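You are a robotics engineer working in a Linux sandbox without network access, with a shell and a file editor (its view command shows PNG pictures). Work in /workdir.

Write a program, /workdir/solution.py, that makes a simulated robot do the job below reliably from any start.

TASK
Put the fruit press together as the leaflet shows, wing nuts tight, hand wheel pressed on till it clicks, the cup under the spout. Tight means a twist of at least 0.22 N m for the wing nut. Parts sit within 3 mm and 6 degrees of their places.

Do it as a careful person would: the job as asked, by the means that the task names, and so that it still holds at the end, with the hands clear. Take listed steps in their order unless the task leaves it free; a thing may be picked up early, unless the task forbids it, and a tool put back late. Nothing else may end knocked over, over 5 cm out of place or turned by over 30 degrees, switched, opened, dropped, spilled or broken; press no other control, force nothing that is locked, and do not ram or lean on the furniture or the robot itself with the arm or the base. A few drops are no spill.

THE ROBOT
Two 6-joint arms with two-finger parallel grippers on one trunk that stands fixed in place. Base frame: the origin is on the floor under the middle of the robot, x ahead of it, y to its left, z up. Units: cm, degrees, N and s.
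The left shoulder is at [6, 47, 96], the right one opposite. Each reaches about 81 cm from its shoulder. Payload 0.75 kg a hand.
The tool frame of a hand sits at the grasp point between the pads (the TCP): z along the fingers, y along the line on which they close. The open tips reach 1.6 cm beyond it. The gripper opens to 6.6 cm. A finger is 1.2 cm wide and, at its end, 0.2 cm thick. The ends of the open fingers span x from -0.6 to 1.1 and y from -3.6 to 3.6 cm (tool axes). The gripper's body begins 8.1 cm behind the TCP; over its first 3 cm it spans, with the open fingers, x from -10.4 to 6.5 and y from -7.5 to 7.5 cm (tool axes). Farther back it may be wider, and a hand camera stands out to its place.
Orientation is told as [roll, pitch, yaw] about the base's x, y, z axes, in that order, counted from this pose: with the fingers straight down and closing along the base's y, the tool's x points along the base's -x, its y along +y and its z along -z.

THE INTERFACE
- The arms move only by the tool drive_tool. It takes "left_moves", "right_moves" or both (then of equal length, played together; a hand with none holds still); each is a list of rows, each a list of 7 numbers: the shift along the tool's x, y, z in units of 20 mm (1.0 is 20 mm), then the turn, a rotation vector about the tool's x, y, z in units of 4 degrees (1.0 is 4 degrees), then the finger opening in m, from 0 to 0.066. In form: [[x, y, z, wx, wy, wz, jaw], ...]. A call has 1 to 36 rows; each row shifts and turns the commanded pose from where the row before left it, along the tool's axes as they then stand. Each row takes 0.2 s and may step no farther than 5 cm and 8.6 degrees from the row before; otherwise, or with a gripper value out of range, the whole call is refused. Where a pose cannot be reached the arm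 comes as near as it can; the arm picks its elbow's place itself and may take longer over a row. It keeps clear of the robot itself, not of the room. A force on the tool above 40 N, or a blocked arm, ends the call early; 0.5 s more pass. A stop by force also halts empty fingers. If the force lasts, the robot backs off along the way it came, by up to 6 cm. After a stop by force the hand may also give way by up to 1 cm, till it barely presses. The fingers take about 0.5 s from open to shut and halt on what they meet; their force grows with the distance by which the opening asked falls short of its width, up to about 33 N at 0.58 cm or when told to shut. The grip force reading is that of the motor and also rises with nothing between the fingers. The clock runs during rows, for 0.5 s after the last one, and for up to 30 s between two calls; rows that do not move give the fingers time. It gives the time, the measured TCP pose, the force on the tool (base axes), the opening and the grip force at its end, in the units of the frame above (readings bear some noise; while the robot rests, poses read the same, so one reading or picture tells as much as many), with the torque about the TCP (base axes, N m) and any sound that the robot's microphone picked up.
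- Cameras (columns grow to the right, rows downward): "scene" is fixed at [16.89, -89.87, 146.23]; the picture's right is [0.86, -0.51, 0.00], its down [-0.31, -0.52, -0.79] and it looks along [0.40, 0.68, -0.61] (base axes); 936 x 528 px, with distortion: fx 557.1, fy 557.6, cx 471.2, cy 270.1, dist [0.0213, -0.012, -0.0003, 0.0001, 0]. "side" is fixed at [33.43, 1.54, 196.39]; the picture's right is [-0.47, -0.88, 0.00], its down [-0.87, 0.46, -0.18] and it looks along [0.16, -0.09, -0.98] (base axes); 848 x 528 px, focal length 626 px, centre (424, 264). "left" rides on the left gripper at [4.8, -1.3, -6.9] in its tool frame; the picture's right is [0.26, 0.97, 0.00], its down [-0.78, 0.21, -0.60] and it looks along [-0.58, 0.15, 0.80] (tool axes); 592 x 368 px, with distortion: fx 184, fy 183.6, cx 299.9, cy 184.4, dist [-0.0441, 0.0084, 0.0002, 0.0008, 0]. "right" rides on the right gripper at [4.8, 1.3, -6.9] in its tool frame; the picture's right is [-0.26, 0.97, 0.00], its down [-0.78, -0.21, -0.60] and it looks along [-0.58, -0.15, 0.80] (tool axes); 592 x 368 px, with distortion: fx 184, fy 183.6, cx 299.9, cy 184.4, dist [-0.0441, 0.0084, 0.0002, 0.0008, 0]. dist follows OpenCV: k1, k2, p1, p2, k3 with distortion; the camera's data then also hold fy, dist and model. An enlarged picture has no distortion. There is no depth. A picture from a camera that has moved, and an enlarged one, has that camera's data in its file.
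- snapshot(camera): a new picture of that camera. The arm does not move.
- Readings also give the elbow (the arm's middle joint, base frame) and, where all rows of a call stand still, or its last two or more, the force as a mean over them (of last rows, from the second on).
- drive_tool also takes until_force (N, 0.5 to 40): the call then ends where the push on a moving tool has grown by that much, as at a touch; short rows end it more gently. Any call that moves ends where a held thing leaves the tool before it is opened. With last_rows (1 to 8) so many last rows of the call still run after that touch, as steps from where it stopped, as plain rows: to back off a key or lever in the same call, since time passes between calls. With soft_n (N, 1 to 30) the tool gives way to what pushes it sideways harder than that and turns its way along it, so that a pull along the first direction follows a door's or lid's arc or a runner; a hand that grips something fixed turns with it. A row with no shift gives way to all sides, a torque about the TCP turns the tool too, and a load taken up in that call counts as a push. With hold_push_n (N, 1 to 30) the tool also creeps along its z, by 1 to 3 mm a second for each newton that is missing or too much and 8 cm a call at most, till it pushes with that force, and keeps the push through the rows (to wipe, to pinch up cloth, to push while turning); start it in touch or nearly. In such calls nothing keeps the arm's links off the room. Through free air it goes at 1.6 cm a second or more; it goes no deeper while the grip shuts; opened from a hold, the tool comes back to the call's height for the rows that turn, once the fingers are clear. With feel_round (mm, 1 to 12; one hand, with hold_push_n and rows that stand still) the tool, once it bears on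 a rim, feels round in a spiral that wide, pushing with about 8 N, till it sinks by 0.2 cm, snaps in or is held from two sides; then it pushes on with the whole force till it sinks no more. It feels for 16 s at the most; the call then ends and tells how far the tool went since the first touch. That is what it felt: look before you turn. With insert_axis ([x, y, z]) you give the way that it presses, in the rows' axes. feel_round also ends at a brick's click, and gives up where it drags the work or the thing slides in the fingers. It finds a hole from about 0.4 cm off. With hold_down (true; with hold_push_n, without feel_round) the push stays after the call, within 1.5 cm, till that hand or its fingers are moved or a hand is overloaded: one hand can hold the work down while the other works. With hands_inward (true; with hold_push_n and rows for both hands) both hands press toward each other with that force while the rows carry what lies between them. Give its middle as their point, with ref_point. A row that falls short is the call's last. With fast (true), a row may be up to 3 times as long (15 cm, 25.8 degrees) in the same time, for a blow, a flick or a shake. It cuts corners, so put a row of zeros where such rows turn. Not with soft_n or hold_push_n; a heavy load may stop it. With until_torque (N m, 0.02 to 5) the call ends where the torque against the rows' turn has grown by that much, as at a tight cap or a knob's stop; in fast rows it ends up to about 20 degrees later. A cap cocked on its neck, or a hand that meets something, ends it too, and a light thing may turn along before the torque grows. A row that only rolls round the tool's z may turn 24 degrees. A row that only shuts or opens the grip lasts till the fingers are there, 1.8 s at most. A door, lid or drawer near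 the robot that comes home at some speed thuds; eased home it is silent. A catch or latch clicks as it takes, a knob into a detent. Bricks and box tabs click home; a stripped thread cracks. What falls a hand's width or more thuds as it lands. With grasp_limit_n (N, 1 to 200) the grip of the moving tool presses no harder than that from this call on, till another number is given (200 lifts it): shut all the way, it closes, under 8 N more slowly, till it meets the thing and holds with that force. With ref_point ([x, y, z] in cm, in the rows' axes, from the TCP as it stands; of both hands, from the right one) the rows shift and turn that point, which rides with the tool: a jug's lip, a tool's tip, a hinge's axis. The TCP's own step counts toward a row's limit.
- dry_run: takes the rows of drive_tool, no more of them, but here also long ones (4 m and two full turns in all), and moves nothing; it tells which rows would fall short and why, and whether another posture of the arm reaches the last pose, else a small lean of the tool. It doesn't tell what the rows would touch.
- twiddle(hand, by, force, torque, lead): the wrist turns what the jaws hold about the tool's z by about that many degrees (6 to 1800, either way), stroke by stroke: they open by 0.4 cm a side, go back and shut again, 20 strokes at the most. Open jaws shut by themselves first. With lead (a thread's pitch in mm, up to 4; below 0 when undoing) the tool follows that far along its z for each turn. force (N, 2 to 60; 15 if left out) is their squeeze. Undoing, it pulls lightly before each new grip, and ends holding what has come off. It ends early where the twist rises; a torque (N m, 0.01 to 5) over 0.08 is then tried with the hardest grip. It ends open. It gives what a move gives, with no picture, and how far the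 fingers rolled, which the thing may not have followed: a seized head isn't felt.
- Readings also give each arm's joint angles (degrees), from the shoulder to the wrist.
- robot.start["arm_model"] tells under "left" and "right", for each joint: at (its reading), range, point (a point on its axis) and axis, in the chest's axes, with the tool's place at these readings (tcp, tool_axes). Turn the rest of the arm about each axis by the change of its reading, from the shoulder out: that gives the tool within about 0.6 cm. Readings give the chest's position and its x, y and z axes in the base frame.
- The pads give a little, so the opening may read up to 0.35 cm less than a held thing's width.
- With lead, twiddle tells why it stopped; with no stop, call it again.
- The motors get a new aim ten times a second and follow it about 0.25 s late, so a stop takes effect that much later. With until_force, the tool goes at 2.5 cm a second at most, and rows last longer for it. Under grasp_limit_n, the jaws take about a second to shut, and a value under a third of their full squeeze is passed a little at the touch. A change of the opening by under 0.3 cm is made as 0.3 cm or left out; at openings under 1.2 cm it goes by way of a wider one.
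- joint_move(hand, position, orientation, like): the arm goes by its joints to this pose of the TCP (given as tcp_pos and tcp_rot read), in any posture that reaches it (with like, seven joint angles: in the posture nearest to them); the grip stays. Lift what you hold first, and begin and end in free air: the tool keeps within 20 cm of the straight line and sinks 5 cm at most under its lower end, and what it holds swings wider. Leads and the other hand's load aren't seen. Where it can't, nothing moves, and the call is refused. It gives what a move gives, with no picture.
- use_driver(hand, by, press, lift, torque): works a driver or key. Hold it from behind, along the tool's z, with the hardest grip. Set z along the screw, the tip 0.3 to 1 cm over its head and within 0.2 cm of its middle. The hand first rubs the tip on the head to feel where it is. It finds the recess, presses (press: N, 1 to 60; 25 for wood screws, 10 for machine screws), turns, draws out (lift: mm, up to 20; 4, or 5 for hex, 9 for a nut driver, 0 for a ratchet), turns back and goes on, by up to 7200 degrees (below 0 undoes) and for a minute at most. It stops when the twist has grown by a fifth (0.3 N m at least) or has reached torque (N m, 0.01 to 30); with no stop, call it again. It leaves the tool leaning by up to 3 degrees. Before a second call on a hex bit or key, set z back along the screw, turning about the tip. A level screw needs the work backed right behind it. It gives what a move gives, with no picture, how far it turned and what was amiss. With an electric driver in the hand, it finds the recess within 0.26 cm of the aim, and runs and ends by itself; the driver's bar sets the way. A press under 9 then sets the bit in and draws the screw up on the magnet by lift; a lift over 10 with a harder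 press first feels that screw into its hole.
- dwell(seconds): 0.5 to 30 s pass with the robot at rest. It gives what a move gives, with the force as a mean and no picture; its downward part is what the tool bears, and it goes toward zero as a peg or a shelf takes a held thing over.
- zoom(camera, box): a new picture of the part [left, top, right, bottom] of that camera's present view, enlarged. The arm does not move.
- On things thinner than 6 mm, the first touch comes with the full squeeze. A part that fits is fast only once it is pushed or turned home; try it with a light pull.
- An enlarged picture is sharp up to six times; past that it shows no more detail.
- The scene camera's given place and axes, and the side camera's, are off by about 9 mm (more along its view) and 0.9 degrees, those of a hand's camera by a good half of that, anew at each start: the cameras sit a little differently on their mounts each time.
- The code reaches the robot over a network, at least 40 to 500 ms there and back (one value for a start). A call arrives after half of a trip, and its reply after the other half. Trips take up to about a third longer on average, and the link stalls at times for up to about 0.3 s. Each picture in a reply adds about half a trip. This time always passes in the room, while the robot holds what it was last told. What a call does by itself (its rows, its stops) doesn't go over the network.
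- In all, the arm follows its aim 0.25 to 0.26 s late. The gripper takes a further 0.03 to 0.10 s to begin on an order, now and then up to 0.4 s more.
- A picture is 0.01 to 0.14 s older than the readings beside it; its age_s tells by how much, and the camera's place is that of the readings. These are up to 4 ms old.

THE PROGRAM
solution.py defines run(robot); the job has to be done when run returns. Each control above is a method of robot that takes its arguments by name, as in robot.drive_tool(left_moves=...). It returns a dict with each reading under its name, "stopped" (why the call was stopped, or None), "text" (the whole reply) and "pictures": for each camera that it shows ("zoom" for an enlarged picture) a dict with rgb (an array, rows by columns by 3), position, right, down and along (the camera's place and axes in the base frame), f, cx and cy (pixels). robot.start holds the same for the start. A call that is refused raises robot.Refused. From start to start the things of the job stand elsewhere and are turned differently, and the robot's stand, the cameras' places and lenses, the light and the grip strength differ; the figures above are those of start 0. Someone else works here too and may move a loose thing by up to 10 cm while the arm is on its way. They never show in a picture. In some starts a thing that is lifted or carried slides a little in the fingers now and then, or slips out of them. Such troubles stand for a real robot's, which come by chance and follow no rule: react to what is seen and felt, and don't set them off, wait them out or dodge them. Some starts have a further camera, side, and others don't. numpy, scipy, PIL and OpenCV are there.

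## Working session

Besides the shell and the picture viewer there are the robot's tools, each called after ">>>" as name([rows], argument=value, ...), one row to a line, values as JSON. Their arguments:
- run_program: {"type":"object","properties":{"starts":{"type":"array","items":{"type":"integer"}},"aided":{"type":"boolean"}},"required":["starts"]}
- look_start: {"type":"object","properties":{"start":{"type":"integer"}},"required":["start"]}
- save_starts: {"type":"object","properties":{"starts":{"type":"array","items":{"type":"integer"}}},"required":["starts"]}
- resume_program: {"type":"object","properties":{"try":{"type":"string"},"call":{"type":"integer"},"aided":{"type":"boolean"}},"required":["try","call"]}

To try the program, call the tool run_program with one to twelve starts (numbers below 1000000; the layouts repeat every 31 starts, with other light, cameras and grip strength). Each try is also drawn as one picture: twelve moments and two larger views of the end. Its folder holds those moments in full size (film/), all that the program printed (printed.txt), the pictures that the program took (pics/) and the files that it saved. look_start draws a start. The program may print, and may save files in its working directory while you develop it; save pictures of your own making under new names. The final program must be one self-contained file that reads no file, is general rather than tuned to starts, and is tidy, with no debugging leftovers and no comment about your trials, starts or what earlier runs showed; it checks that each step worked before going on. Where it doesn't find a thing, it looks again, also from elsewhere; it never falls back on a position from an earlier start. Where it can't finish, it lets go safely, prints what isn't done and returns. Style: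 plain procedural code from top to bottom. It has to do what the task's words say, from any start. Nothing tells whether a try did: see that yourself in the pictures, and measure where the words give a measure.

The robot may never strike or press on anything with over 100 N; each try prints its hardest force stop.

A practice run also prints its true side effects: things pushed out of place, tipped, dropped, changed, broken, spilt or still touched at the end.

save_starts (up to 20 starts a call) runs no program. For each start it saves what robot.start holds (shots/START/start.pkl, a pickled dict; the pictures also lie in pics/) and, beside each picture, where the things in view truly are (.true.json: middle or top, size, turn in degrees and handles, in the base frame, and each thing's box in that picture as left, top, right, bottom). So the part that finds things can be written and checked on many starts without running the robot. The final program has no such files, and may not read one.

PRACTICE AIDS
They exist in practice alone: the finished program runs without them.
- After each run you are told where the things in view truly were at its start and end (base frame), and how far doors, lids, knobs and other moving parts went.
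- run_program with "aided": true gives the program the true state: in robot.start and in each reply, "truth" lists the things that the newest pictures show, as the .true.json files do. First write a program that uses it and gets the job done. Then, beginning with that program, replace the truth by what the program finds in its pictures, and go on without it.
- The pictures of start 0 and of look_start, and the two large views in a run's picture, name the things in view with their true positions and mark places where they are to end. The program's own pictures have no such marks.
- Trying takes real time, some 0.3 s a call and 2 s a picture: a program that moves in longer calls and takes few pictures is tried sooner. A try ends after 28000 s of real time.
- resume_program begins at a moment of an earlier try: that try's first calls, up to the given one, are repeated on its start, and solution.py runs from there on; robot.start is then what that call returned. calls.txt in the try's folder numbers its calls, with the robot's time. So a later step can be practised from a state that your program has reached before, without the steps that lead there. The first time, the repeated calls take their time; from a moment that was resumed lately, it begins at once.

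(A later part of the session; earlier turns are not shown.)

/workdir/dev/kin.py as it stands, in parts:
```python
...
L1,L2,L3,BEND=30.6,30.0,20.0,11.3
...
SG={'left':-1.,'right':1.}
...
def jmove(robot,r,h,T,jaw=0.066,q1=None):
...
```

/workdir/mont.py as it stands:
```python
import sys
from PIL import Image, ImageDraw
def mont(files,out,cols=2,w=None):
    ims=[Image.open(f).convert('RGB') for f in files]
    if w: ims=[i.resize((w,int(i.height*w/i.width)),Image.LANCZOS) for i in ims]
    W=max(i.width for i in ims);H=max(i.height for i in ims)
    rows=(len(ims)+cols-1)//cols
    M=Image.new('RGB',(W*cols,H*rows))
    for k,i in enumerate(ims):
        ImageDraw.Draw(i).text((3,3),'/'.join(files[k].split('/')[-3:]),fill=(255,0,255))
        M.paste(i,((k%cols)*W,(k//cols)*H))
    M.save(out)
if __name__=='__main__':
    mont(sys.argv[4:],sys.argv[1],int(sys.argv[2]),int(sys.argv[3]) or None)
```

```bash
cd /workdir; cat $(ls -d runs/* | tail -1)/printed.txt | cut -c1-400
```

```text
[[ 1.     0.002  0.     0.012]
 [-0.002  1.     0.001  0.061]
 [-0.    -0.001  1.    -0.011]
 [ 0.     0.     0.     1.   ]] [49.8  5.  78.3 -0.  97.9 49.7] [49.8  5.1 78.3  0.  97.8 49.6]
[[ 1.     0.    -0.     0.019]
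 [-0.     1.     0.001 -0.013]
 [ 0.    -0.001  1.    -0.044]
 [ 0.     0.     0.     1.   ]] [60.2 13.5 69.9  0.  97.7 59.8] [60.2 13.6 69.9  0.  97.7 59.8]
dict_keys(['stopped', 'text', 't', 'left_tcp_pos', 'left_tcp_rot', 'left_ft_force', 'left_mean force', 'left_ft_torque', 'left_finger_gap', 'left_finger_force', 'left_joint angles', 'left_elbow', 'right_tcp_pos', 'right_tcp_rot', 'right_ft_force', 'right_mean force', 'right_ft_torque', 'right_finger_gap', 'right_finger_force', 'right_joint angles', 'right_elbow', "right joints allow a turn about t
dict_keys(['stopped', 'text', 't', 'left_tcp_pos', 'left_tcp_rot', 'left_ft_force', 'left_mean force', 'left_ft_torque', 'left_finger_gap', 'left_finger_force', 'left_joint angles', 'left_elbow', 'right_tcp_pos', 'right_tcp_rot', 'right_ft_force', 'right_mean force', 'right_ft_torque', 'right_finger_gap', 'right_finger_force', 'right_joint angles', 'right_elbow', 'chest position', 'chest axes', 't
arr 4.5 dp [-3.  -0.2  8.3] dr [ 0.7  0.2 -0.1] F [0.4, 0.8, 2.3] [35.6, 15.4, 0.0, 92.9, 1.5, 26.6, -1.1] None
zero 5.3 dp [-2.9 -0.1  8. ] dr [ 0.7  0.1 -0.1] F [-0.2, 1.0, 2.2] [35.6, 15.4, 0.0, 93.0, 1.6, 26.4, -1.2] None
zero 6.2 dp [-3.  -0.2  7.8] dr [ 0.6  0.2 -0.1] F [0.2, 1.6, 2.9] [35.6, 15.5, 0.0, 93.0, 1.6, 26.4, -1.2] None
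dwell 9.9 dp [-3.3 -0.3  6.3] dr [ 0.6  0.3 -0.1] F [0.9, 1.1, 1.1] [35.6, 15.5, 0.0, 93.1, 1.6, 26.3, -1.3] None
[0.1, 0, 0] 10.7 dp [-3.1  0.2  3.6] dr [0.4 0.5 0. ] F [-2.3, -0.5, 0.5] [35.6, 15.8, 0.0, 93.1, 1.7, 26.3, -1.4] None
[0.1, 0, 0] 11.6 dp [-3.   0.3  0.4] dr [0.2 0.8 0. ] F [-3.9, -2.5, -0.1] [35.6, 16.1, 0.0, 93.1, 1.7, 26.3, -1.4] None
[0.1, 0, 0] 12.5 dp [-2.9  0.4  0.4] dr [0.2 0.8 0. ] F [-3.8, -1.1, 0.8] [35.6, 16.1, 0.0, 93.1, 1.7, 26.3, -1.4] None
[0.1, 0, 0] 13.3 dp [-2.5  0.2 -1.7] dr [0.1 0.9 0.1] F [-5.3, -2.8, 0.0] [35.5, 16.4, 0.0, 93.0, 2.1, 26.3, -1.9] None
[0.1, 0, 0] 14.2 dp [-1.1  0.7 -1.6] dr [0.2 0.9 0.1] F [-6.2, -3.0, -0.4] [35.4, 16.6, 0.0, 92.7, 2.2, 26.3, -2.1] None
[0.1, 0, 0] 15.1 dp [ 0.8  0.3 -1.1] dr [0.2 0.8 0.1] F [-5.6, -3.3, -0.6] [35.2, 16.8, 0.0, 92.4, 2.4, 26.4, -2.4] None
[-0.1, 0, 0] 15.9 dp [ 1.   0.3 -0.9] dr [0.2 0.8 0.1] F [-2.3, -1.9, 0.0] [35.2, 16.8, 0.0, 92.3, 2.4, 26.4, -2.4] None
[-0.1, 0, 0] 16.8 dp [ 1.2  0.3 -0.9] dr [0.2 0.7 0.2] F [0.0, -0.2, 0.5] [35.2, 16.8, 0.0, 92.3, 2.4, 26.4, -2.4] None
[-0.1, 0, 0] 17.7 dp [ 1.2  0.2 -0.9] dr [0.2 0.7 0.2] F [0.8, 0.8, 0.2] [35.2, 16.8, 0.0, 92.3, 2.4, 26.4, -2.4] None
[-0.1, 0, 0] 18.6 dp [ 1.3 -0.1 -1.3] dr [0.1 0.6 0.2] F [3.8, 2.3, 1.4] [35.2, 16.8, 0.0, 92.4, 2.1, 26.3, -2.4] None
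[-0.1, 0, 0] 19.5 dp [ 1.6 -0.2 -1.4] dr [0.1 0.6 0. ] F [3.3, 1.0, 1.4] [35.2, 16.8, 0.0, 92.4, 2.0, 26.2, -2.1] None
[-0.1, 0, 0] 20.4 dp [ 1.5 -0.3 -1.5] dr [0.1 0.6 0.1] F [2.7, 0.7, 0.3] [35.2, 16.8, 0.0, 92.5, 1.9, 26.2, -2.1] None
[0, 0.1, 0] 21.2 dp [ 1.4 -0.2 -1.6] dr [ 0.1  0.5 -0. ] F [2.4, 0.2, 1.0] [35.3, 16.8, 0.0, 92.5, 1.7, 26.2, -1.8] None
[0, 0.1, 0] 22.1 dp [ 1.3 -0.1 -1.7] dr [ 0.1  0.5 -0. ] F [3.2, 0.9, 0.0] [35.3, 16.8, 0.0, 92.5, 1.7, 26.1, -1.8] None
[0, 0.1, 0] 23.0 dp [ 0.1  1.2 -1.8] dr [0.1 0.5 0.1] F [1.0, -0.7, 0.0] [35.5, 16.8, 0.0, 92.5, 1.3, 26.1, -1.3] None
[0, 0.1, 0] 23.9 dp [ 0.1  1.2 -1.8] dr [0.1 0.5 0.1] F [1.3, -0.8, 0.4] [35.5, 16.8, 0.0, 92.5, 1.3, 26.1, -1.3] None
[0, 0.1, 0] 24.8 dp [-0.6  2.3 -2. ] dr [ 0.1  0.5 -0. ] F [-2.2, -2.0, -0.3] [35.7, 16.8, 0.0, 92.5, 1.0, 26.1, -0.9] None
[0, 0.1, 0] 25.6 dp [-0.8  2.3 -2.1] dr [-0.   0.6 -0. ] F [-2.9, -3.5, -0.8] [35.7, 16.8, 0.0, 92.5, 0.9, 26.2, -0.8] None
[0, -0.1, 0] 26.5 dp [-0.8  2.5 -2.1] dr [-0.   0.6 -0. ] F [-3.3, -1.4, -0.3] [35.7, 16.8, 0.0, 92.5, 1.0, 26.2, -0.8] None
[0, -0.1, 0] 27.4 dp [-0.8  2.6 -2. ] dr [ 0.1  0.7 -0.1] F [-0.2, 0.2, 0.2] [35.7, 16.8, 0.0, 92.5, 1.0, 26.2, -0.8] None
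[0, -0.1, 0] 28.2 dp [-0.7  2.8 -1.9] dr [ 0.2  0.6 -0.1] F [1.7, 1.2, 0.7] [35.7, 16.8, 0.0, 92.5, 1.1, 26.1, -0.8] None
[0, -0.1, 0] 29.1 dp [-1.   3.  -1.8] dr [ 0.3  0.7 -0.1] F [2.5, 3.5, 1.7] [35.7, 16.8, 0.0, 92.5, 1.4, 26.1, -1.0] None
[0, -0.1, 0] 30.0 dp [-1.2  3.1 -1.9] dr [0.3 0.7 0. ] F [1.8, 1.9, 1.4] [35.7, 16.8, 0.0, 92.5, 1.5, 26.1, -1.2] None
[0, -0.1, 0] 30.9 dp [-1.3  3.1 -2. ] dr [0.3 0.7 0.2] F [3.1, 3.9, 0.4] [35.7, 16.8, 0.0, 92.5, 1.9, 26.1, -1.7] None
[0, 0, 0.1] 31.8 dp [-0.6  2.2 -2.3] dr [0.3 0.7 0.1] F [1.5, 2.4, 0.5] [35.6, 16.8, 0.0, 92.6, 2.0, 26.1, -1.8] None
[0, 0, 0.1] 32.7 dp [-1.1  1.8 -2.8] dr [0.2 0.9 0.1] F [2.6, 2.0, 0.1] [35.6, 16.8, 0.0, 92.6, 2.0, 26.3, -1.8] None
[0, 0, 0.1] 33.6 dp [-1.1  1.6 -2.7] dr [0.1 0.9 0.1] F [3.9, 2.7, -0.1] [35.6, 16.8, 0.0, 92.6, 2.0, 26.3, -1.8] None
[0, 0, 0.1] 34.4 dp [-1.5  1.2 -3.1] dr [-0.   1.1  0.1] F [2.7, 2.4, -1.0] [35.5, 16.8, 0.0, 92.6, 2.0, 26.5, -1.8] None
[0, 0, 0.1] 35.3 dp [-1.8  0.9 -3.5] dr [-0.1  1.1  0.2] F [2.4, 1.2, -3.1] [35.5, 16.8, 0.0, 92.6, 1.9, 26.6, -1.8] None
[0, 0, 0.1] 36.2 dp [-2.1  0.6 -3.7] dr [-0.2  1.3  0.3] F [0.9, 0.5, -1.9] [35.5, 16.8, 0.0, 92.6, 1.9, 26.8, -1.8] None
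[0, 0, -0.1] 37.1 dp [-2.1  0.6 -3.5] dr [-0.2  1.2  0.3] F [0.5, 0.3, -1.4] [35.5, 16.8, 0.0, 92.6, 1.8, 26.8, -1.8] None
[0, 0, -0.1] 38.0 dp [-2.1  0.6 -3.4] dr [-0.2  1.2  0.3] F [1.4, 1.3, -0.7] [35.5, 16.7, 0.0, 92.6, 1.8, 26.8, -1.8] None
[0, 0, -0.1] 38.8 dp [-1.9  0.7 -3.1] dr [-0.2  1.1  0.2] F [2.1, 2.3, 0.1] [35.5, 16.7, 0.0, 92.6, 1.9, 26.8, -1.8] None
[0, 0, -0.1] 39.7 dp [-1.4  1.  -2.4] dr [-0.1  0.9  0.2] F [3.7, 3.0, -0.2] [35.5, 16.7, 0.0, 92.6, 1.9, 26.5, -1.8] None
[0, 0, -0.1] 40.6 dp [-1.2  1.1 -2.2] dr [-0.   0.9  0.1] F [3.9, 2.2, 0.9] [35.5, 16.7, 0.0, 92.7, 1.9, 26.4, -1.8] None
[0, 0, -0.1] 41.5 dp [-1.   1.2 -2.3] dr [0.1 0.7 0.1] F [4.1, 2.8, 1.1] [35.5, 16.7, 0.0, 92.8, 1.9, 26.1, -1.8] None
[0, 0, 3] 42.7 dp [-3.3 -0.5 15.3] dr [-0.6  1.6  0.3] F [-0.2, 0.8, -2.7] [35.5, 15.6, 0.0, 90.4, 1.6, 30.9, -1.7] None
[0, 0, -3] 44.0 dp [-1.1  1.1  4.7] dr [0.6 0.1 0.2] F [0.5, 1.0, 3.0] [35.5, 16.0, 0.0, 92.7, 1.9, 26.0, -1.8] None
[0, 0, 3] 45.3 dp [-2.6  0.1 14.9] dr [-0.6  1.6  0.3] F [-0.1, -1.3, -3.0] [35.5, 15.8, 0.0, 90.1, 1.6, 30.9, -1.7] None
[0, 0, -3] 46.6 dp [-0.2  1.6  6.6] dr [0.6 0.1 0.2] F [0.8, -0.5, 2.8] [35.5, 16.1, 0.0, 92.3, 1.9, 26.4, -1.8] None
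[0, 3, 0] 47.9 dp [-0.2 26.7 -1.7] dr [-0.   0.6  0.1] F [-5.3, -4.6, -2.3] [38.3, 19.5, 0.0, 88.3, -2.8, 27.7, 4.2] None
[0, -3, 0] 49.2 dp [-0.5  3.4 -8.4] dr [-0.2  1.2  0.2] F [4.9, 5.3, 0.3] [35.7, 17.6, 0.0, 92.4, 1.6, 26.1, -1.4] None
[3, 0, 0] 50.5 dp [25.3  0.4 -3.9] dr [0.3 0.8 0.1] F [-5.9, -3.8, -1.4] [33.5, 20.7, 0.0, 86.9, 4.9, 28.1, -5.8] None
[-3, 0, 0] 51.9 dp [ 2.5  0.5 -9.7] dr [-0.3  1.1  0. ] F [6.0, 3.7, -0.9] [35.2, 17.7, 0.0, 92.4, 2.0, 26.0, -2.1] None
```

```bash
cd /workdir
cat > dev/cam.py <<'EOF'
import numpy as np,cv2
def proj(p,X):
    d=np.asarray(X,float)-np.array(p['position']); z=d@np.array(p['along']); x=d@np.array(p['right'])/z; y=d@np.array(p['down'])/z
    if 'dist' in p:
        k1,k2,p1,p2,k3=p['dist']; r2=x*x+y*y; g=1+k1*r2+k2*r2*r2+k3*r2**3
        x,y=x*g+2*p1*x*y+p2*(r2+2*x*x), y*g+p1*(r2+2*y*y)+2*p2*x*y
    return np.stack([p['cx']+p['f']*x,p['cy']+p.get('fy',p['f'])*y],-1)
def ortho(p,z=76,res=0.25):
    xs=np.arange(95,20,-res); ys=np.arange(70,-70,-res)
    X,Y=np.meshgrid(xs,ys,indexing='ij')
    uv=proj(p,np.stack([X,Y,X*0+z],-1)).astype(np.float32)
    return cv2.remap(p['rgb'],uv[...,0],uv[...,1],cv2.INTER_LINEAR)
def blob(p,kind,z,rad,skip=None):
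    im=ortho(p,z).astype(np.float32)+4
    R,G,B=im[...,0],im[...,1],im[...,2]
    m={'green':(G>1.25*R)&(G>1.05*B),'red':(R>2.2*G),'brass':(G>2.6*B)&(R<1.5*G)}[kind].astype(np.float32)
    k=cv2.getStructuringElement(cv2.MORPH_ELLIPSE,(int(rad*8)+1,)*2).astype(np.float32)
    s=cv2.filter2D(m,-1,k)
    if kind=='red': s[:,:270]=0; s[:80]=0
    if skip is not None: cv2.circle(s,(int((70-skip[1])*4),int((95-skip[0])*4)),20,0,-1)
    s[:70]=0; s[285:]=0
    i,j=np.unravel_index(s.argmax(),s.shape)
    return np.array([95-i/4,70-j/4,z])
def zoom_at(robot,name,p,X,k=6):
    u,v=proj(p,X);H,W=p['rgb'].shape[:2];w,h=W/k/2,H/k/2
    u=np.clip(u,w,W-w);v=np.clip(v,h,H-h)
    return robot.zoom(camera=name,box=[int(u-w),int(v-h),int(u+w),int(v+h)])['pictures']['zoom']
EOF
cat > solution.py <<'EOF'
import sys,pickle; sys.path.insert(0,'/workdir/dev')
from kin import *
from cam import *
def run(robot):
    r=robot.start; truth=r['truth']
    for h in ('left','right'):
        s=SG[h]
        r=jmove(robot,r,h,None,q1=np.array([-0 if h=='right' else 10,-40,110,0,70,0.]))
    P={c:robot.snapshot(camera=c)['pictures'][c] for c in ('scene','side')}
    B=blob(P['side'],'green',80,8.3);W=blob(P['side'],'red',75.5,4.5);N1=blob(P['side'],'brass',74.8,1.5);N2=blob(P['side'],'brass',74.8,1.5,N1)
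    print(B,W,N1,N2)
    out={'full':P,'B':B,'W':W,'N':[N1,N2],'truth':truth,'z':{}}
    pts={'base0':B,'base1':B+[0,10,8],'base2':B+[0,-10,8],'base3':B+[-9,0,-4],'wheel':W,'nut1':N1,'nut2':N2}
    for t in truth:
        n=t['name'].split()[-1]
        if n=='stave':
            k='rackL' if t['centre'][1]>B[1] else 'rackR'
            pts[k]=np.mean([u['centre'] for u in truth if 'stave' in u['name'] and (u['centre'][1]>B[1])==(k=='rackL')],0)
        else: pts[n]=np.array(t['centre'])
    out['pts']=pts
    for n,X in pts.items():
        for c in P:
            out['z'][n,c]=zoom_at(robot,c,P[c],X,4 if n[:4] in('rack','yoke') else 6)
    pickle.dump(out,open('fixed.pkl','wb'))
EOF
```

```text
(no output)
```

>>> run_program(starts=[0,2,7,18,19,24], aided=true)

```text
start 0: the program ran to its end; ended at 14 s after 32 calls; force stops 0; side effects: none; picture: runs/006_start0/film.png
truly, at the start (base frame, cm): oak stave middle [60.4, 29.7, 79.3], turned -106.0 degrees; oak stave middle [58.9, 24.7, 79.3], turned -106.0 degrees; oak stave middle [57.5, 19.7, 79.3], turned -106.0 degrees; oak stave middle [56.0, 14.7, 79.3], turned -106.0 degrees; oak stave middle [54.5, 9.8, 79.3], turned -106.0 degrees; oak stave middle [56.0, -29.6, 79.3], turned -90.0 degrees; oak stave middle [56.0, -34.8, 79.3], turned -90.0 degrees; oak stave middle [56.0, -40.0, 79.3], turned -90.0 degrees; oak stave middle [56.0, -45.2, 79.3], turned -90.0 degrees; oak stave middle [56.0, -50.4, 79.3], turned -90.0 degrees; post sleeve middle [46.7, 27.0, 77.0], turned 155.0 degrees; post sleeve middle [39.0, -11.0, 77.0], turned 52.0 degrees; strainer disc middle [41.0, 35.9, 75.5], turned 27.0 degrees; basket hoop middle [76.9, -40.5, 74.7], turned 85.0 degrees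; press yoke middle [72.1, 25.0, 79.3], turned 94.0 degrees; enamel juice cup middle [41.2, 4.8, 75.9], turned -101.0 degrees
truly, at the end (base frame, cm): oak stave middle [60.4, 29.7, 79.3], turned -106.0 degrees; oak stave middle [58.9, 24.7, 79.3], turned -106.0 degrees; oak stave middle [57.5, 19.7, 79.3], turned -106.0 degrees; oak stave middle [56.0, 14.7, 79.3], turned -106.0 degrees; oak stave middle [54.5, 9.8, 79.3], turned -106.0 degrees; oak stave middle [56.0, -29.6, 79.3], turned -90.0 degrees; oak stave middle [56.0, -34.8, 79.3], turned -90.0 degrees; oak stave middle [56.0, -40.0, 79.3], turned -90.0 degrees; oak stave middle [56.0, -45.2, 79.3], turned -90.0 degrees; oak stave middle [56.0, -50.4, 79.3], turned -90.0 degrees; post sleeve middle [46.7, 27.0, 77.0], turned 155.0 degrees; post sleeve middle [39.0, -11.0, 77.0], turned 52.0 degrees; strainer disc middle [41.0, 35.9, 75.5], turned 27.0 degrees; basket hoop middle [76.9, -40.5, 74.7], turned 85.0 degrees; press yoke middle [72.1, 25.0, 79.3], turned 94.0 degrees; enamel juice cup middle [41.2, 4.8, 75.9], turned -101.0 degrees
[ 60.75 -12.    80.  ] [ 44.  -51.5  75.5] [44.75 18.   74.8 ] [ 57.  -47.   74.8]

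start 2: the program ran to its end; ended at 14 s after 32 calls; force stops 0; side effects: none; picture: runs/006_start2/film.png
truly, at the start (base frame, cm): oak stave middle [50.1, 33.7, 79.3], turned -83.0 degrees; oak stave middle [50.7, 28.5, 79.3], turned -83.0 degrees; oak stave middle [51.3, 23.4, 79.3], turned -83.0 degrees; oak stave middle [52.0, 18.2, 79.3], turned -83.0 degrees; oak stave middle [52.6, 13.0, 79.3], turned -83.0 degrees; oak stave middle [48.9, -25.5, 79.3], turned -89.0 degrees; oak stave middle [49.0, -30.7, 79.3], turned -89.0 degrees; oak stave middle [49.2, -35.9, 79.3], turned -89.0 degrees; oak stave middle [49.3, -41.1, 79.3], turned -89.0 degrees; oak stave middle [49.4, -46.3, 79.3], turned -89.0 degrees; post sleeve middle [38.7, 45.4, 77.0], turned 68.0 degrees; post sleeve middle [40.4, 5.4, 77.0], turned 144.0 degrees; strainer disc middle [38.4, 31.7, 75.5], turned -18.0 degrees; basket hoop middle [64.3, -43.5, 74.7], turned -99.0 degrees; press yoke middle [64.7, 24.3, 79.3], turned 83.0 degrees; enamel juice cup middle [47.0, 4.3, 75.9], turned 164.0 degrees
truly, at the end (base frame, cm): oak stave middle [50.1, 33.7, 79.3], turned -83.0 degrees; oak stave middle [50.7, 28.5, 79.3], turned -83.0 degrees; oak stave middle [51.3, 23.4, 79.3], turned -83.0 degrees; oak stave middle [52.0, 18.2, 79.3], turned -83.0 degrees; oak stave middle [52.6, 13.0, 79.3], turned -83.0 degrees; oak stave middle [48.9, -25.5, 79.3], turned -89.0 degrees; oak stave middle [49.0, -30.7, 79.3], turned -89.0 degrees; oak stave middle [49.2, -35.9, 79.3], turned -89.0 degrees; oak stave middle [49.3, -41.1, 79.3], turned -89.0 degrees; oak stave middle [49.4, -46.3, 79.3], turned -89.0 degrees; post sleeve middle [38.7, 45.4, 77.0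], turned 68.0 degrees; post sleeve middle [40.4, 5.4, 77.0], turned 144.0 degrees; strainer disc middle [38.4, 31.7, 75.5], turned -18.0 degrees; basket hoop middle [64.3, -43.5, 74.7], turned -99.0 degrees; press yoke middle [64.7, 24.3, 79.3], turned 83.0 degrees; enamel juice cup middle [47.0, 4.3, 75.9], turned 164.0 degrees
[54.75 -4.75 80.  ] [ 38.25 -17.    75.5 ] [77.   61.75 74.8 ] [ 36.25 -41.    74.8 ]

start 7: the program ran to its end; ended at 10 s after 32 calls; force stops 0; side effects: none; picture: runs/006_start7/film.png
truly, at the start (base frame, cm): oak stave middle [59.5, 48.8, 79.3], turned -88.0 degrees; oak stave middle [59.7, 43.6, 79.3], turned -88.0 degrees; oak stave middle [59.9, 38.4, 79.3], turned -88.0 degrees; oak stave middle [60.1, 33.2, 79.3], turned -88.0 degrees; oak stave middle [60.3, 28.0, 79.3], turned -88.0 degrees; oak stave middle [59.2, -15.3, 79.3], turned -87.0 degrees; oak stave middle [59.5, -20.5, 79.3], turned -87.0 degrees; oak stave middle [59.8, -25.7, 79.3], turned -87.0 degrees; oak stave middle [60.2, -30.9, 79.3], turned -87.0 degrees; oak stave middle [60.5, -36.0, 79.3], turned -87.0 degrees; post sleeve middle [44.7, 16.5, 77.0], turned -101.0 degrees; post sleeve middle [62.2, -41.5, 77.0], turned -171.0 degrees; strainer disc middle [49.1, 54.4, 75.5], turned 4.0 degrees; basket hoop middle [74.1, -28.8, 74.7], turned -2.0 degrees; press yoke middle [74.6, 27.0, 79.3], turned -113.0 degrees; enamel juice cup middle [50.5, -5.1, 75.9], turned -40.0 degrees
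truly, at the end (base frame, cm): oak stave middle [59.5, 48.8, 79.3], turned -88.0 degrees; oak stave middle [59.7, 43.6, 79.3], turned -88.0 degrees; oak stave middle [59.9, 38.4, 79.3], turned -88.0 degrees; oak stave middle [60.1, 33.2, 79.3], turned -88.0 degrees; oak stave middle [60.3, 28.0, 79.3], turned -88.0 degrees; oak stave middle [59.2, -15.3, 79.3], turned -87.0 degrees; oak stave middle [59.5, -20.5, 79.3], turned -87.0 degrees; oak stave middle [59.8, -25.7, 79.3], turned -87.0 degrees; oak stave middle [60.2, -30.9, 79.3], turned -87.0 degrees; oak stave middle [60.5, -36.0, 79.3], turned -87.0 degrees; post sleeve middle [44.7, 16.5, 77.0], turned -101.0 degrees; post sleeve middle [62.2, -41.5, 77.0], turned -171.0 degrees; strainer disc middle [49.1, 54.4, 75.5], turned 4.0 degrees; basket hoop middle [74.1, -28.8, 74.7], turned -2.0 degrees; press yoke middle [74.6, 27.0, 79.3], turned -113.0 degrees; enamel juice cup middle [50.5, -5.1, 75.9], turned -40.0 degrees
[65.5   3.75 80.  ] [ 47.75 -41.    75.5 ] [48.75 38.   74.8 ] [ 51.75 -18.    74.8 ]

start 18: the program ran to its end; ended at 16 s after 32 calls; force stops 0; side effects: none; picture: runs/006_start18/film.png
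truly, at the start (base frame, cm): oak stave middle [40.4, 32.4, 79.3], turned -90.0 degrees; oak stave middle [40.5, 27.2, 79.3], turned -90.0 degrees; oak stave middle [40.5, 22.0, 79.3], turned -90.0 degrees; oak stave middle [40.5, 16.8, 79.3], turned -90.0 degrees; oak stave middle [40.6, 11.6, 79.3], turned -90.0 degrees; oak stave middle [40.8, -33.1, 79.3], turned -90.0 degrees; oak stave middle [40.9, -38.3, 79.3], turned -90.0 degrees; oak stave middle [40.9, -43.5, 79.3], turned -90.0 degrees; oak stave middle [40.9, -48.7, 79.3], turned -90.0 degrees; oak stave middle [41.0, -53.9, 79.3], turned -90.0 degrees; post sleeve middle [51.7, 4.1, 77.0], turned -151.0 degrees; post sleeve middle [27.5, -23.1, 77.0], turned 180.0 degrees; strainer disc middle [28.5, 34.0, 75.5], turned 156.0 degrees; basket hoop middle [65.4, -42.5, 74.7], turned 171.0 degrees; press yoke middle [52.4, 20.0, 79.3], turned 97.0 degrees; enamel juice cup middle [36.4, -20.2, 75.9], turned -40.0 degrees
truly, at the end (base frame, cm): oak stave middle [40.4, 32.4, 79.3], turned -90.0 degrees; oak stave middle [40.5, 27.2, 79.3], turned -90.0 degrees; oak stave middle [40.5, 22.0, 79.3], turned -90.0 degrees; oak stave middle [40.5, 16.8, 79.3], turned -90.0 degrees; oak stave middle [40.6, 11.6, 79.3], turned -90.0 degrees; oak stave middle [40.8, -33.1, 79.3], turned -90.0 degrees; oak stave middle [40.9, -38.3, 79.3], turned -90.0 degrees; oak stave middle [40.9, -43.5, 79.3], turned -90.0 degrees; oak stave middle [40.9, -48.7, 79.3], turned -90.0 degrees; oak stave middle [41.0, -53.9, 79.3], turned -90.0 degrees; post sleeve middle [51.7, 4.1, 77.0], turned -151.0 degrees; post sleeve middle [27.5, -23.1, 77.0], turned 180.0 degrees; strainer disc middle [28.5, 34.0, 75.5],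 turned 156.0 degrees; basket hoop middle [65.4, -42.5, 74.7], turned 171.0 degrees; press yoke middle [52.4, 20.0, 79.3], turned 97.0 degrees; enamel juice cup middle [36.4, -20.2, 75.9], turned -40.0 degrees
[ 44.75 -10.    80.  ] [ 28.  -48.5  75.5] [24.25 55.25 74.8 ] [31.5  55.25 74.8 ]

start 19: the program ran to its end; ended at 10 s after 32 calls; force stops 0; side effects: none; picture: runs/006_start19/film.png
truly, at the start (base frame, cm): oak stave middle [56.8, 38.5, 79.3], turned -90.0 degrees; oak stave middle [56.8, 33.3, 79.3], turned -90.0 degrees; oak stave middle [56.7, 28.1, 79.3], turned -90.0 degrees; oak stave middle [56.7, 22.9, 79.3], turned -90.0 degrees; oak stave middle [56.7, 17.7, 79.3], turned -90.0 degrees; oak stave middle [59.7, -24.2, 79.3], turned -93.0 degrees; oak stave middle [59.4, -29.4, 79.3], turned -93.0 degrees; oak stave middle [59.1, -34.5, 79.3], turned -93.0 degrees; oak stave middle [58.9, -39.7, 79.3], turned -93.0 degrees; oak stave middle [58.6, -44.9, 79.3], turned -93.0 degrees; post sleeve middle [59.6, 8.2, 77.0], turned 91.0 degrees; post sleeve middle [60.6, -12.8, 77.0], turned -161.0 degrees; strainer disc middle [44.2, 35.2, 75.5], turned -57.0 degrees; basket hoop middle [75.8, -27.0, 74.7], turned -153.0 degrees; press yoke middle [74.1, 12.7, 79.3], turned 71.0 degrees; enamel juice cup middle [49.5, 5.0, 75.9], turned 110.0 degrees
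truly, at the end (base frame, cm): oak stave middle [56.8, 38.5, 79.3], turned -90.0 degrees; oak stave middle [56.8, 33.3, 79.3], turned -90.0 degrees; oak stave middle [56.7, 28.1, 79.3], turned -90.0 degrees; oak stave middle [56.7, 22.9, 79.3], turned -90.0 degrees; oak stave middle [56.7, 17.7, 79.3], turned -90.0 degrees; oak stave middle [59.7, -24.2, 79.3], turned -93.0 degrees; oak stave middle [59.4, -29.4, 79.3], turned -93.0 degrees; oak stave middle [59.1, -34.5, 79.3], turned -93.0 degrees; oak stave middle [58.9, -39.7, 79.3], turned -93.0 degrees; oak stave middle [58.6, -44.9, 79.3], turned -93.0 degrees; post sleeve middle [59.6, 8.2, 77.0], turned 91.0 degrees; post sleeve middle [60.6, -12.8, 77.0], turned -161.0 degrees; strainer disc middle [44.2, 35.2, 75.5], turned -57.0 degrees; basket hoop middle [75.8, -27.0, 74.7], turned -153.0 degrees; press yoke middle [74.1, 12.7, 79.3], turned 71.0 degrees; enamel juice cup middle [49.5, 5.0, 75.9], turned 110.0 degrees
[64.25 -0.25 80.  ] [ 46.75 -29.75  75.5 ] [55.  46.  74.8] [ 55.   -18.25  74.8 ]

start 24: the program ran to its end; ended at 20 s after 32 calls; force stops 0; side effects: none; picture: runs/006_start24/film.png
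truly, at the start (base frame, cm): oak stave middle [46.8, 39.7, 79.3], turned -73.0 degrees; oak stave middle [48.3, 34.7, 79.3], turned -73.0 degrees; oak stave middle [49.9, 29.7, 79.3], turned -73.0 degrees; oak stave middle [51.4, 24.8, 79.3], turned -73.0 degrees; oak stave middle [52.9, 19.8, 79.3], turned -73.0 degrees; oak stave middle [42.9, -15.0, 79.3], turned -92.0 degrees; oak stave middle [42.7, -20.1, 79.3], turned -92.0 degrees; oak stave middle [42.5, -25.3, 79.3], turned -92.0 degrees; oak stave middle [42.3, -30.5, 79.3], turned -92.0 degrees; oak stave middle [42.1, -35.7, 79.3], turned -92.0 degrees; post sleeve middle [30.8, 30.0, 77.0], turned 165.0 degrees; post sleeve middle [29.5, 10.4, 77.0], turned -160.0 degrees; strainer disc middle [36.3, 45.8, 75.5], turned 2.0 degrees; basket hoop middle [56.7, -22.2, 74.7], turned -113.0 degrees; press yoke middle [67.0, 37.6, 79.3], turned -68.0 degrees; enamel juice cup middle [33.4, 22.0, 75.9], turned 28.0 degrees
truly, at the end (base frame, cm): oak stave middle [46.8, 39.7, 79.3], turned -73.0 degrees; oak stave middle [48.3, 34.7, 79.3], turned -73.0 degrees; oak stave middle [49.9, 29.7, 79.3], turned -73.0 degrees; oak stave middle [51.4, 24.8, 79.3], turned -73.0 degrees; oak stave middle [52.9, 19.8, 79.3], turned -73.0 degrees; oak stave middle [42.9, -15.0, 79.3], turned -92.0 degrees; oak stave middle [42.7, -20.1, 79.3], turned -92.0 degrees; oak stave middle [42.5, -25.3, 79.3], turned -92.0 degrees; oak stave middle [42.3, -30.5, 79.3], turned -92.0 degrees; oak stave middle [42.1, -35.7, 79.3], turned -92.0 degrees; post sleeve middle [30.8, 30.0, 77.0], turned 165.0 degrees; post sleeve middle [29.5, 10.4, 77.0], turned -160.0 degrees; strainer disc middle [36.3, 45.8, 75.5], turned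 2.0 degrees; basket hoop middle [56.7, -22.2, 74.7], turned -113.0 degrees; press yoke middle [67.0, 37.6, 79.3], turned -68.0 degrees; enamel juice cup middle [33.4, 22.0, 75.9], turned 28.0 degrees
[50.    0.25 80.  ] [ 33.75 -50.    75.5 ] [ 52.   -34.25  74.8 ] [ 49.75 -10.    74.8 ]
```

```bash
cd /workdir; cat > dev/show.py <<'EOF'
import numpy as np,cv2
def grid(ims,out,cols=2,w=None,labels=None):
    if w: ims=[cv2.resize(i,(w,int(i.shape[0]*w/i.shape[1])),interpolation=cv2.INTER_AREA if w<i.shape[1] else cv2.INTER_CUBIC) for i in ims]
    H=max(i.shape[0] for i in ims);W=max(i.shape[1] for i in ims);rows=(len(ims)+cols-1)//cols
    M=np.zeros((rows*H,cols*W,3),np.uint8)
    for k,i in enumerate(ims):
        M[k//cols*H:k//cols*H+i.shape[0],k%cols*W:k%cols*W+i.shape[1]]=i
        cv2.putText(M,str(labels[k] if labels else k),(k%cols*W+4,k//cols*H+16),0,0.5,(255,0,255),1)
    cv2.imwrite(out,M[...,::-1])
EOF
cd dev; python3 - <<'EOF'
import pickle,numpy as np
from show import *
from cam import *
D={s:pickle.load(open(f'../runs/006_start{s}/fixed.pkl','rb')) for s in (0,2,7,18,19,24)}
ims=[];lab=[]
for s,n in((0,'nut1'),(2,'nut2'),(7,'nut1'),(7,'nut2'),(19,'nut1'),(19,'nut2'),(24,'nut1'),(24,'nut2')):
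    for c in('scene','side'):
        p=D[s]['z'][n,c];u,v=proj(p,D[s]['pts'][n]).astype(int);im=np.pad(p['rgb'],((200,200),(200,200),(0,0)))
        ims.append(im[v+100:v+300,u+100:u+300]);lab.append(f'{s}{n}{c}')
grid(ims,'/tmp/a.png',4,400,lab)
grid([D[7]['z']['base0','scene']['rgb'],D[7]['z']['base2','scene']['rgb'],D[19]['z']['base3','scene']['rgb'],D[7]['z']['base0','side']['rgb']],'/tmp/b.png',2)
EOF
```

```text
(no output)
```

View /tmp/a.png

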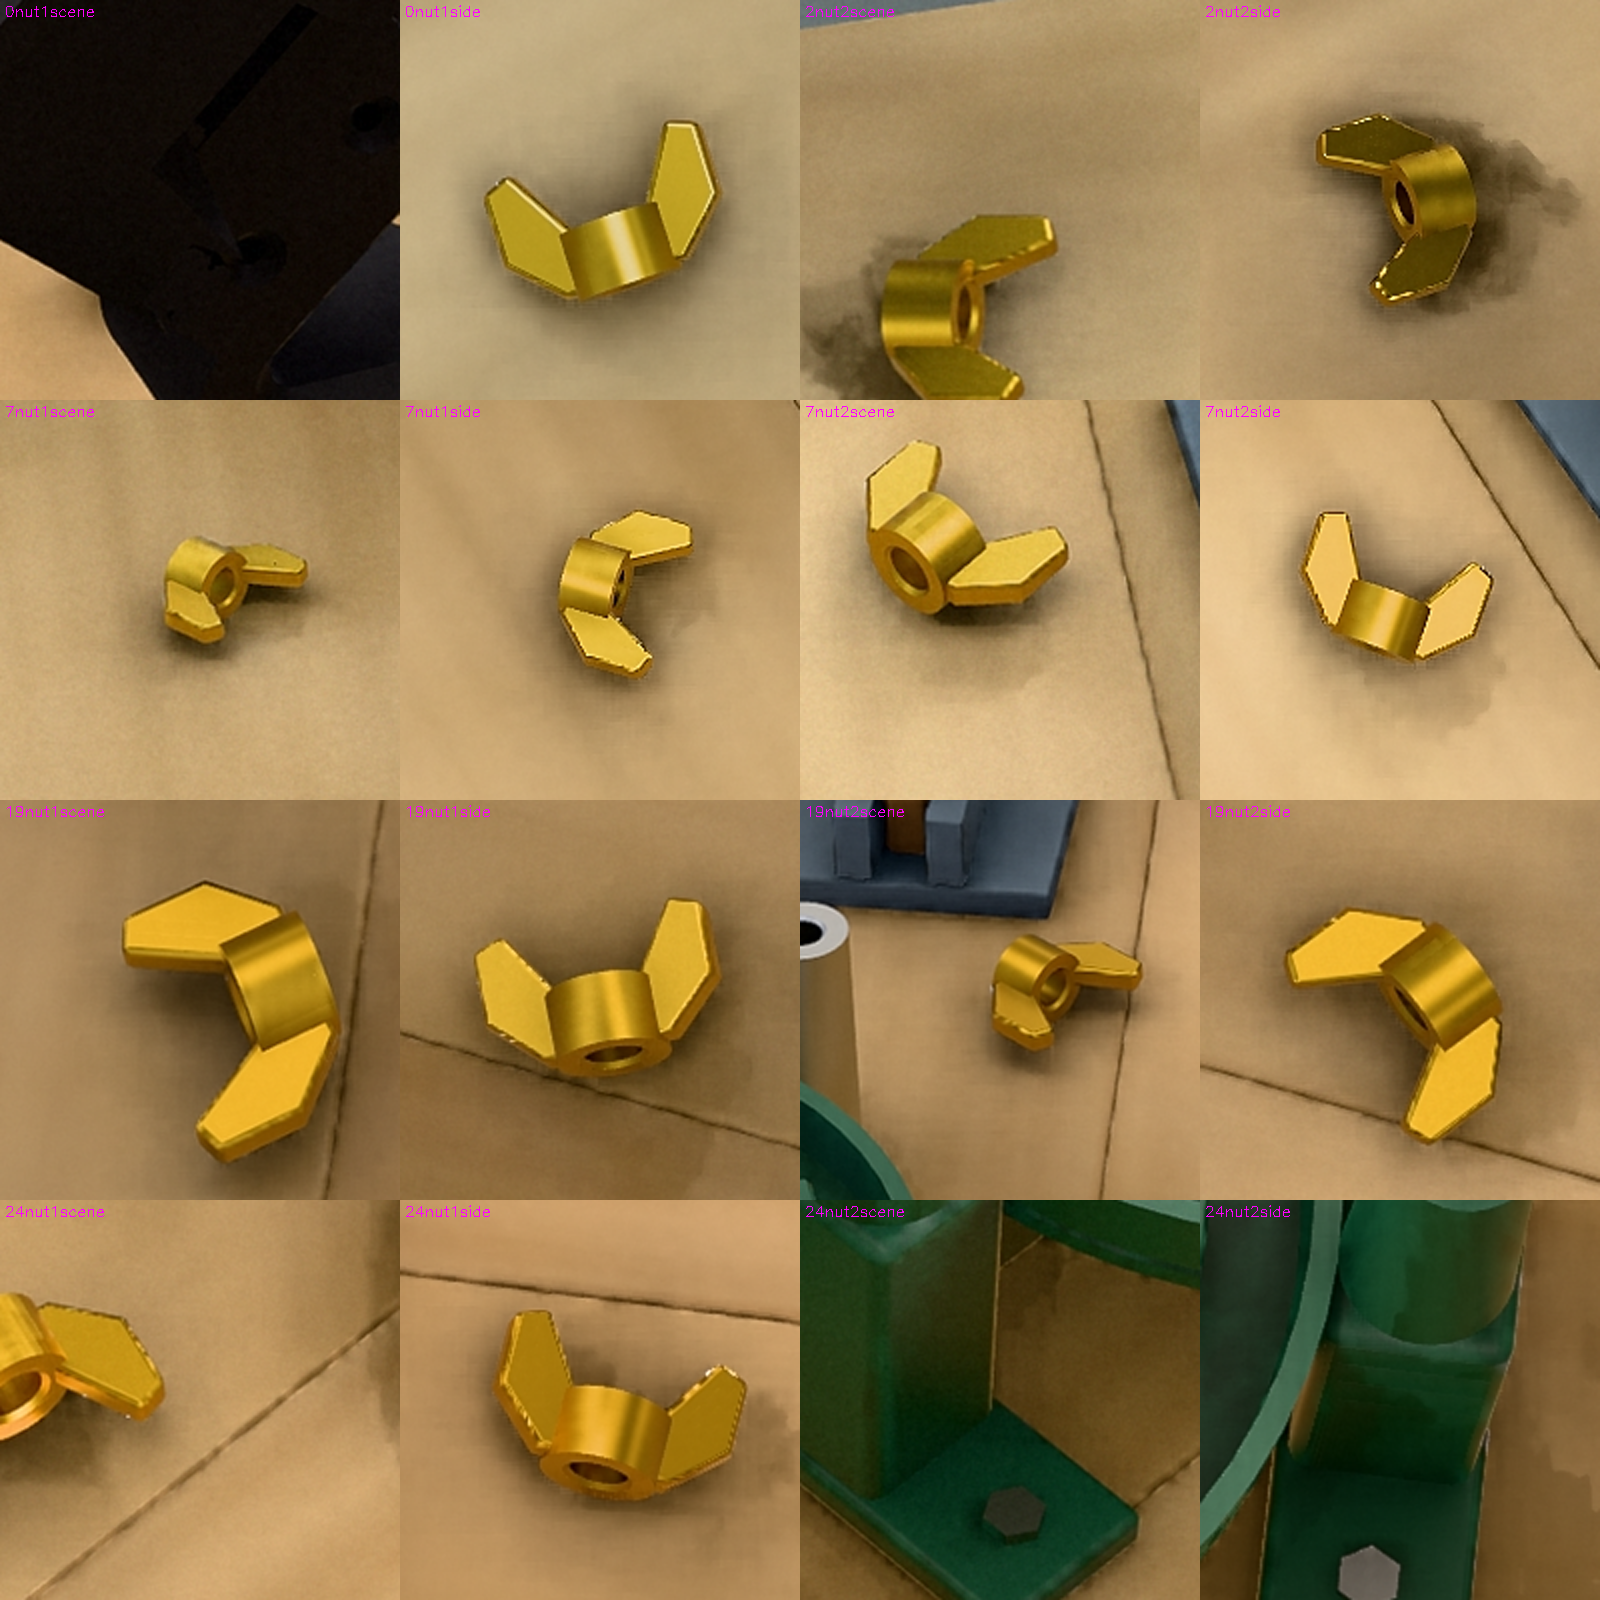

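View /tmp/b.png

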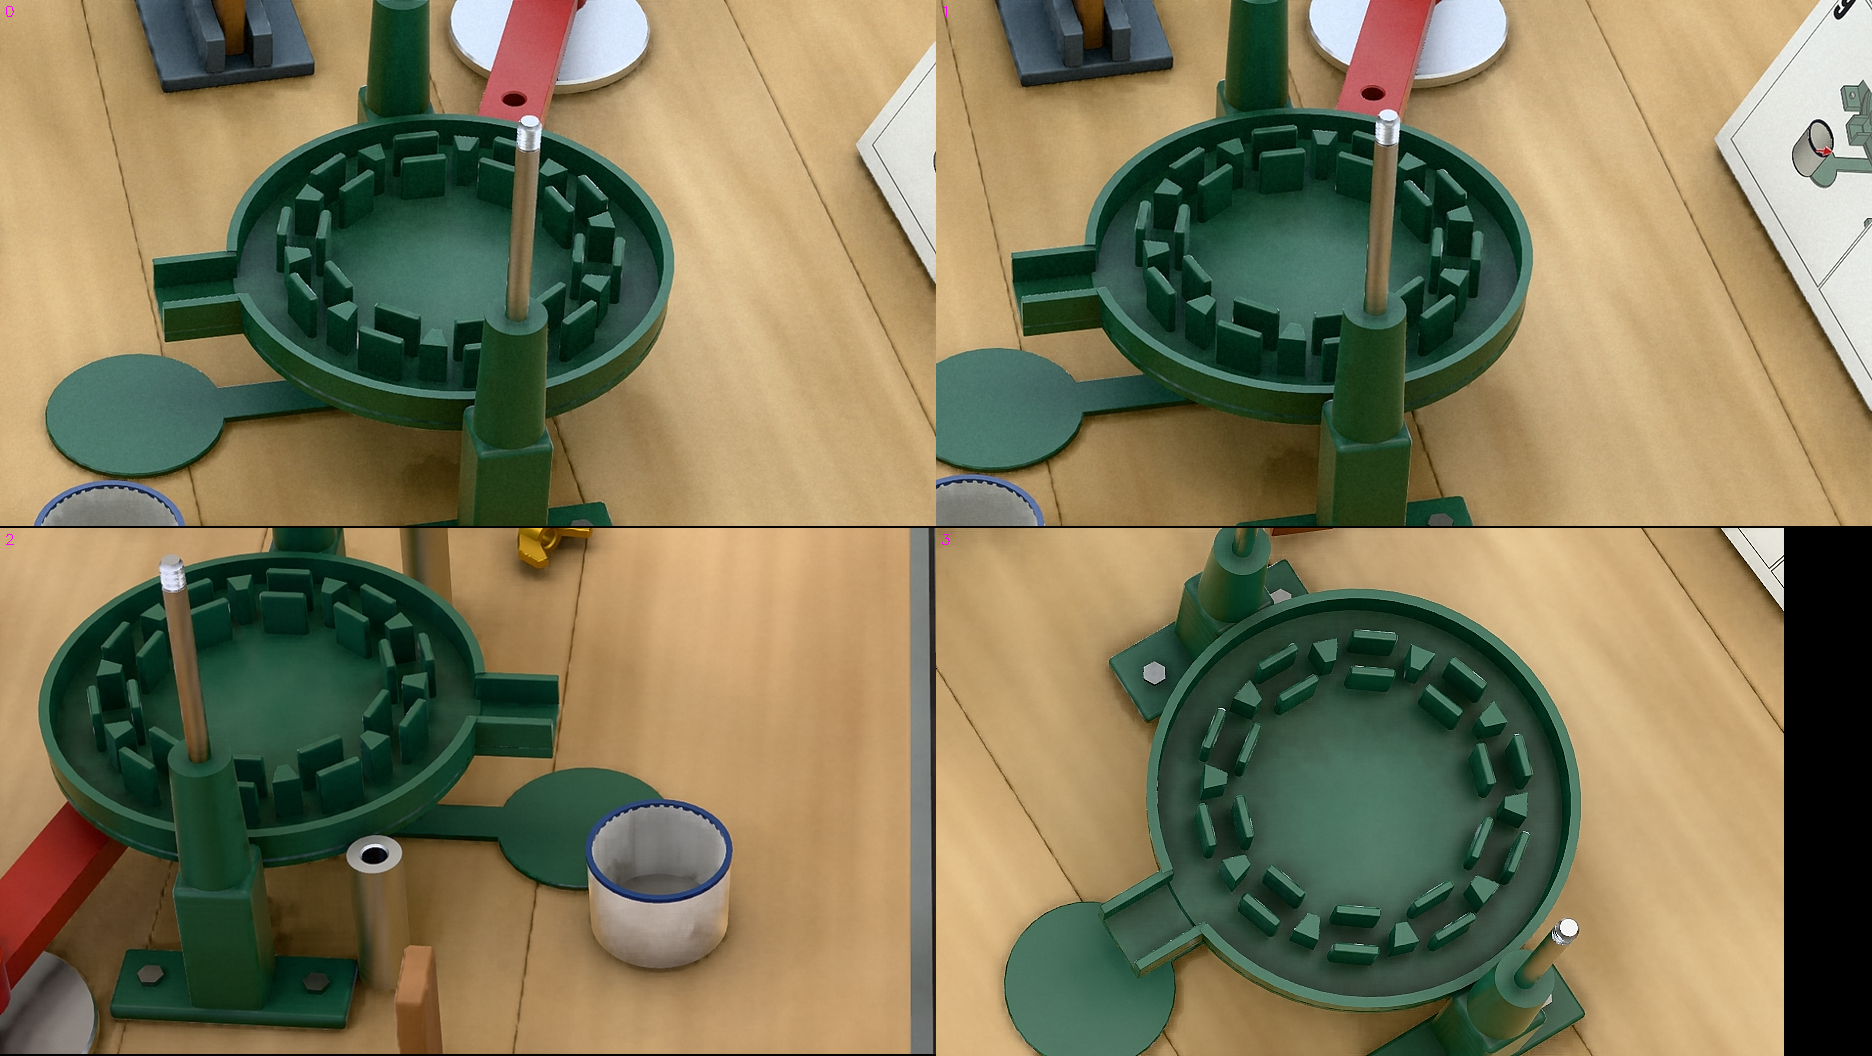

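```bash
cd /workdir/dev; cat > tri.py <<'EOF'
import pickle,numpy as np
def ray(p,u,v):
    d=p['along']+p['right']*(u-p['cx'])/p['f']+p['down']*(v-p['cy'])/p['f'];return np.array(p['position']),d/np.linalg.norm(d)
def tri(*obs):
    A=np.zeros((3,3));b=np.zeros(3)
    for p,u,v in obs:
        o,d=ray(p,u,v);M=np.eye(3)-np.outer(d,d);A+=M;b+=M@o
    return np.linalg.solve(A,b)
def onz(p,u,v,z):
    o,d=ray(p,u,v);return o+d*(z-o[2])/d[2]
EOF
python3 - <<'EOF'
from tri import *
from show import *
D={s:pickle.load(open(f'../runs/006_start{s}/fixed.pkl','rb')) for s in (0,2,7,18,19,24)}
a,b=D[7]['z']['base0','scene'],D[7]['z']['base0','side']
for n,u,v in (('post',(529,120),(632,401)),('col',(517,318),(589,452)),('rim',(451,256),(428,268)),('pad',(135,412),(154,460)),('sp1',(154,260),(164,381)),('sp2',(163,310),(201,438)),('wall_in',(423,157),(310,211))):
    print(n,tri((a,*u),(b,*v)).round(2))
print(a['f'],b['f'])
grid([D[24]['z']['yoke','scene']['rgb'],D[2]['z']['yoke','scene']['rgb'],D[18]['z']['wheel','scene']['rgb'],D[2]['z']['rackR','scene']['rgb']],'/tmp/b.png',2)
EOF
```

```text
post [64.86 -6.17 94.57]
col [64.82 -6.3  86.25]
rim [64.94  3.49 80.96]
pad [52.66  3.28 75.41]
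sp1 [53.79  4.89 81.36]
sp2 [53.78  2.26 81.18]
wall_in [63.36  7.57 82.26]
3251.8 3153.5
```

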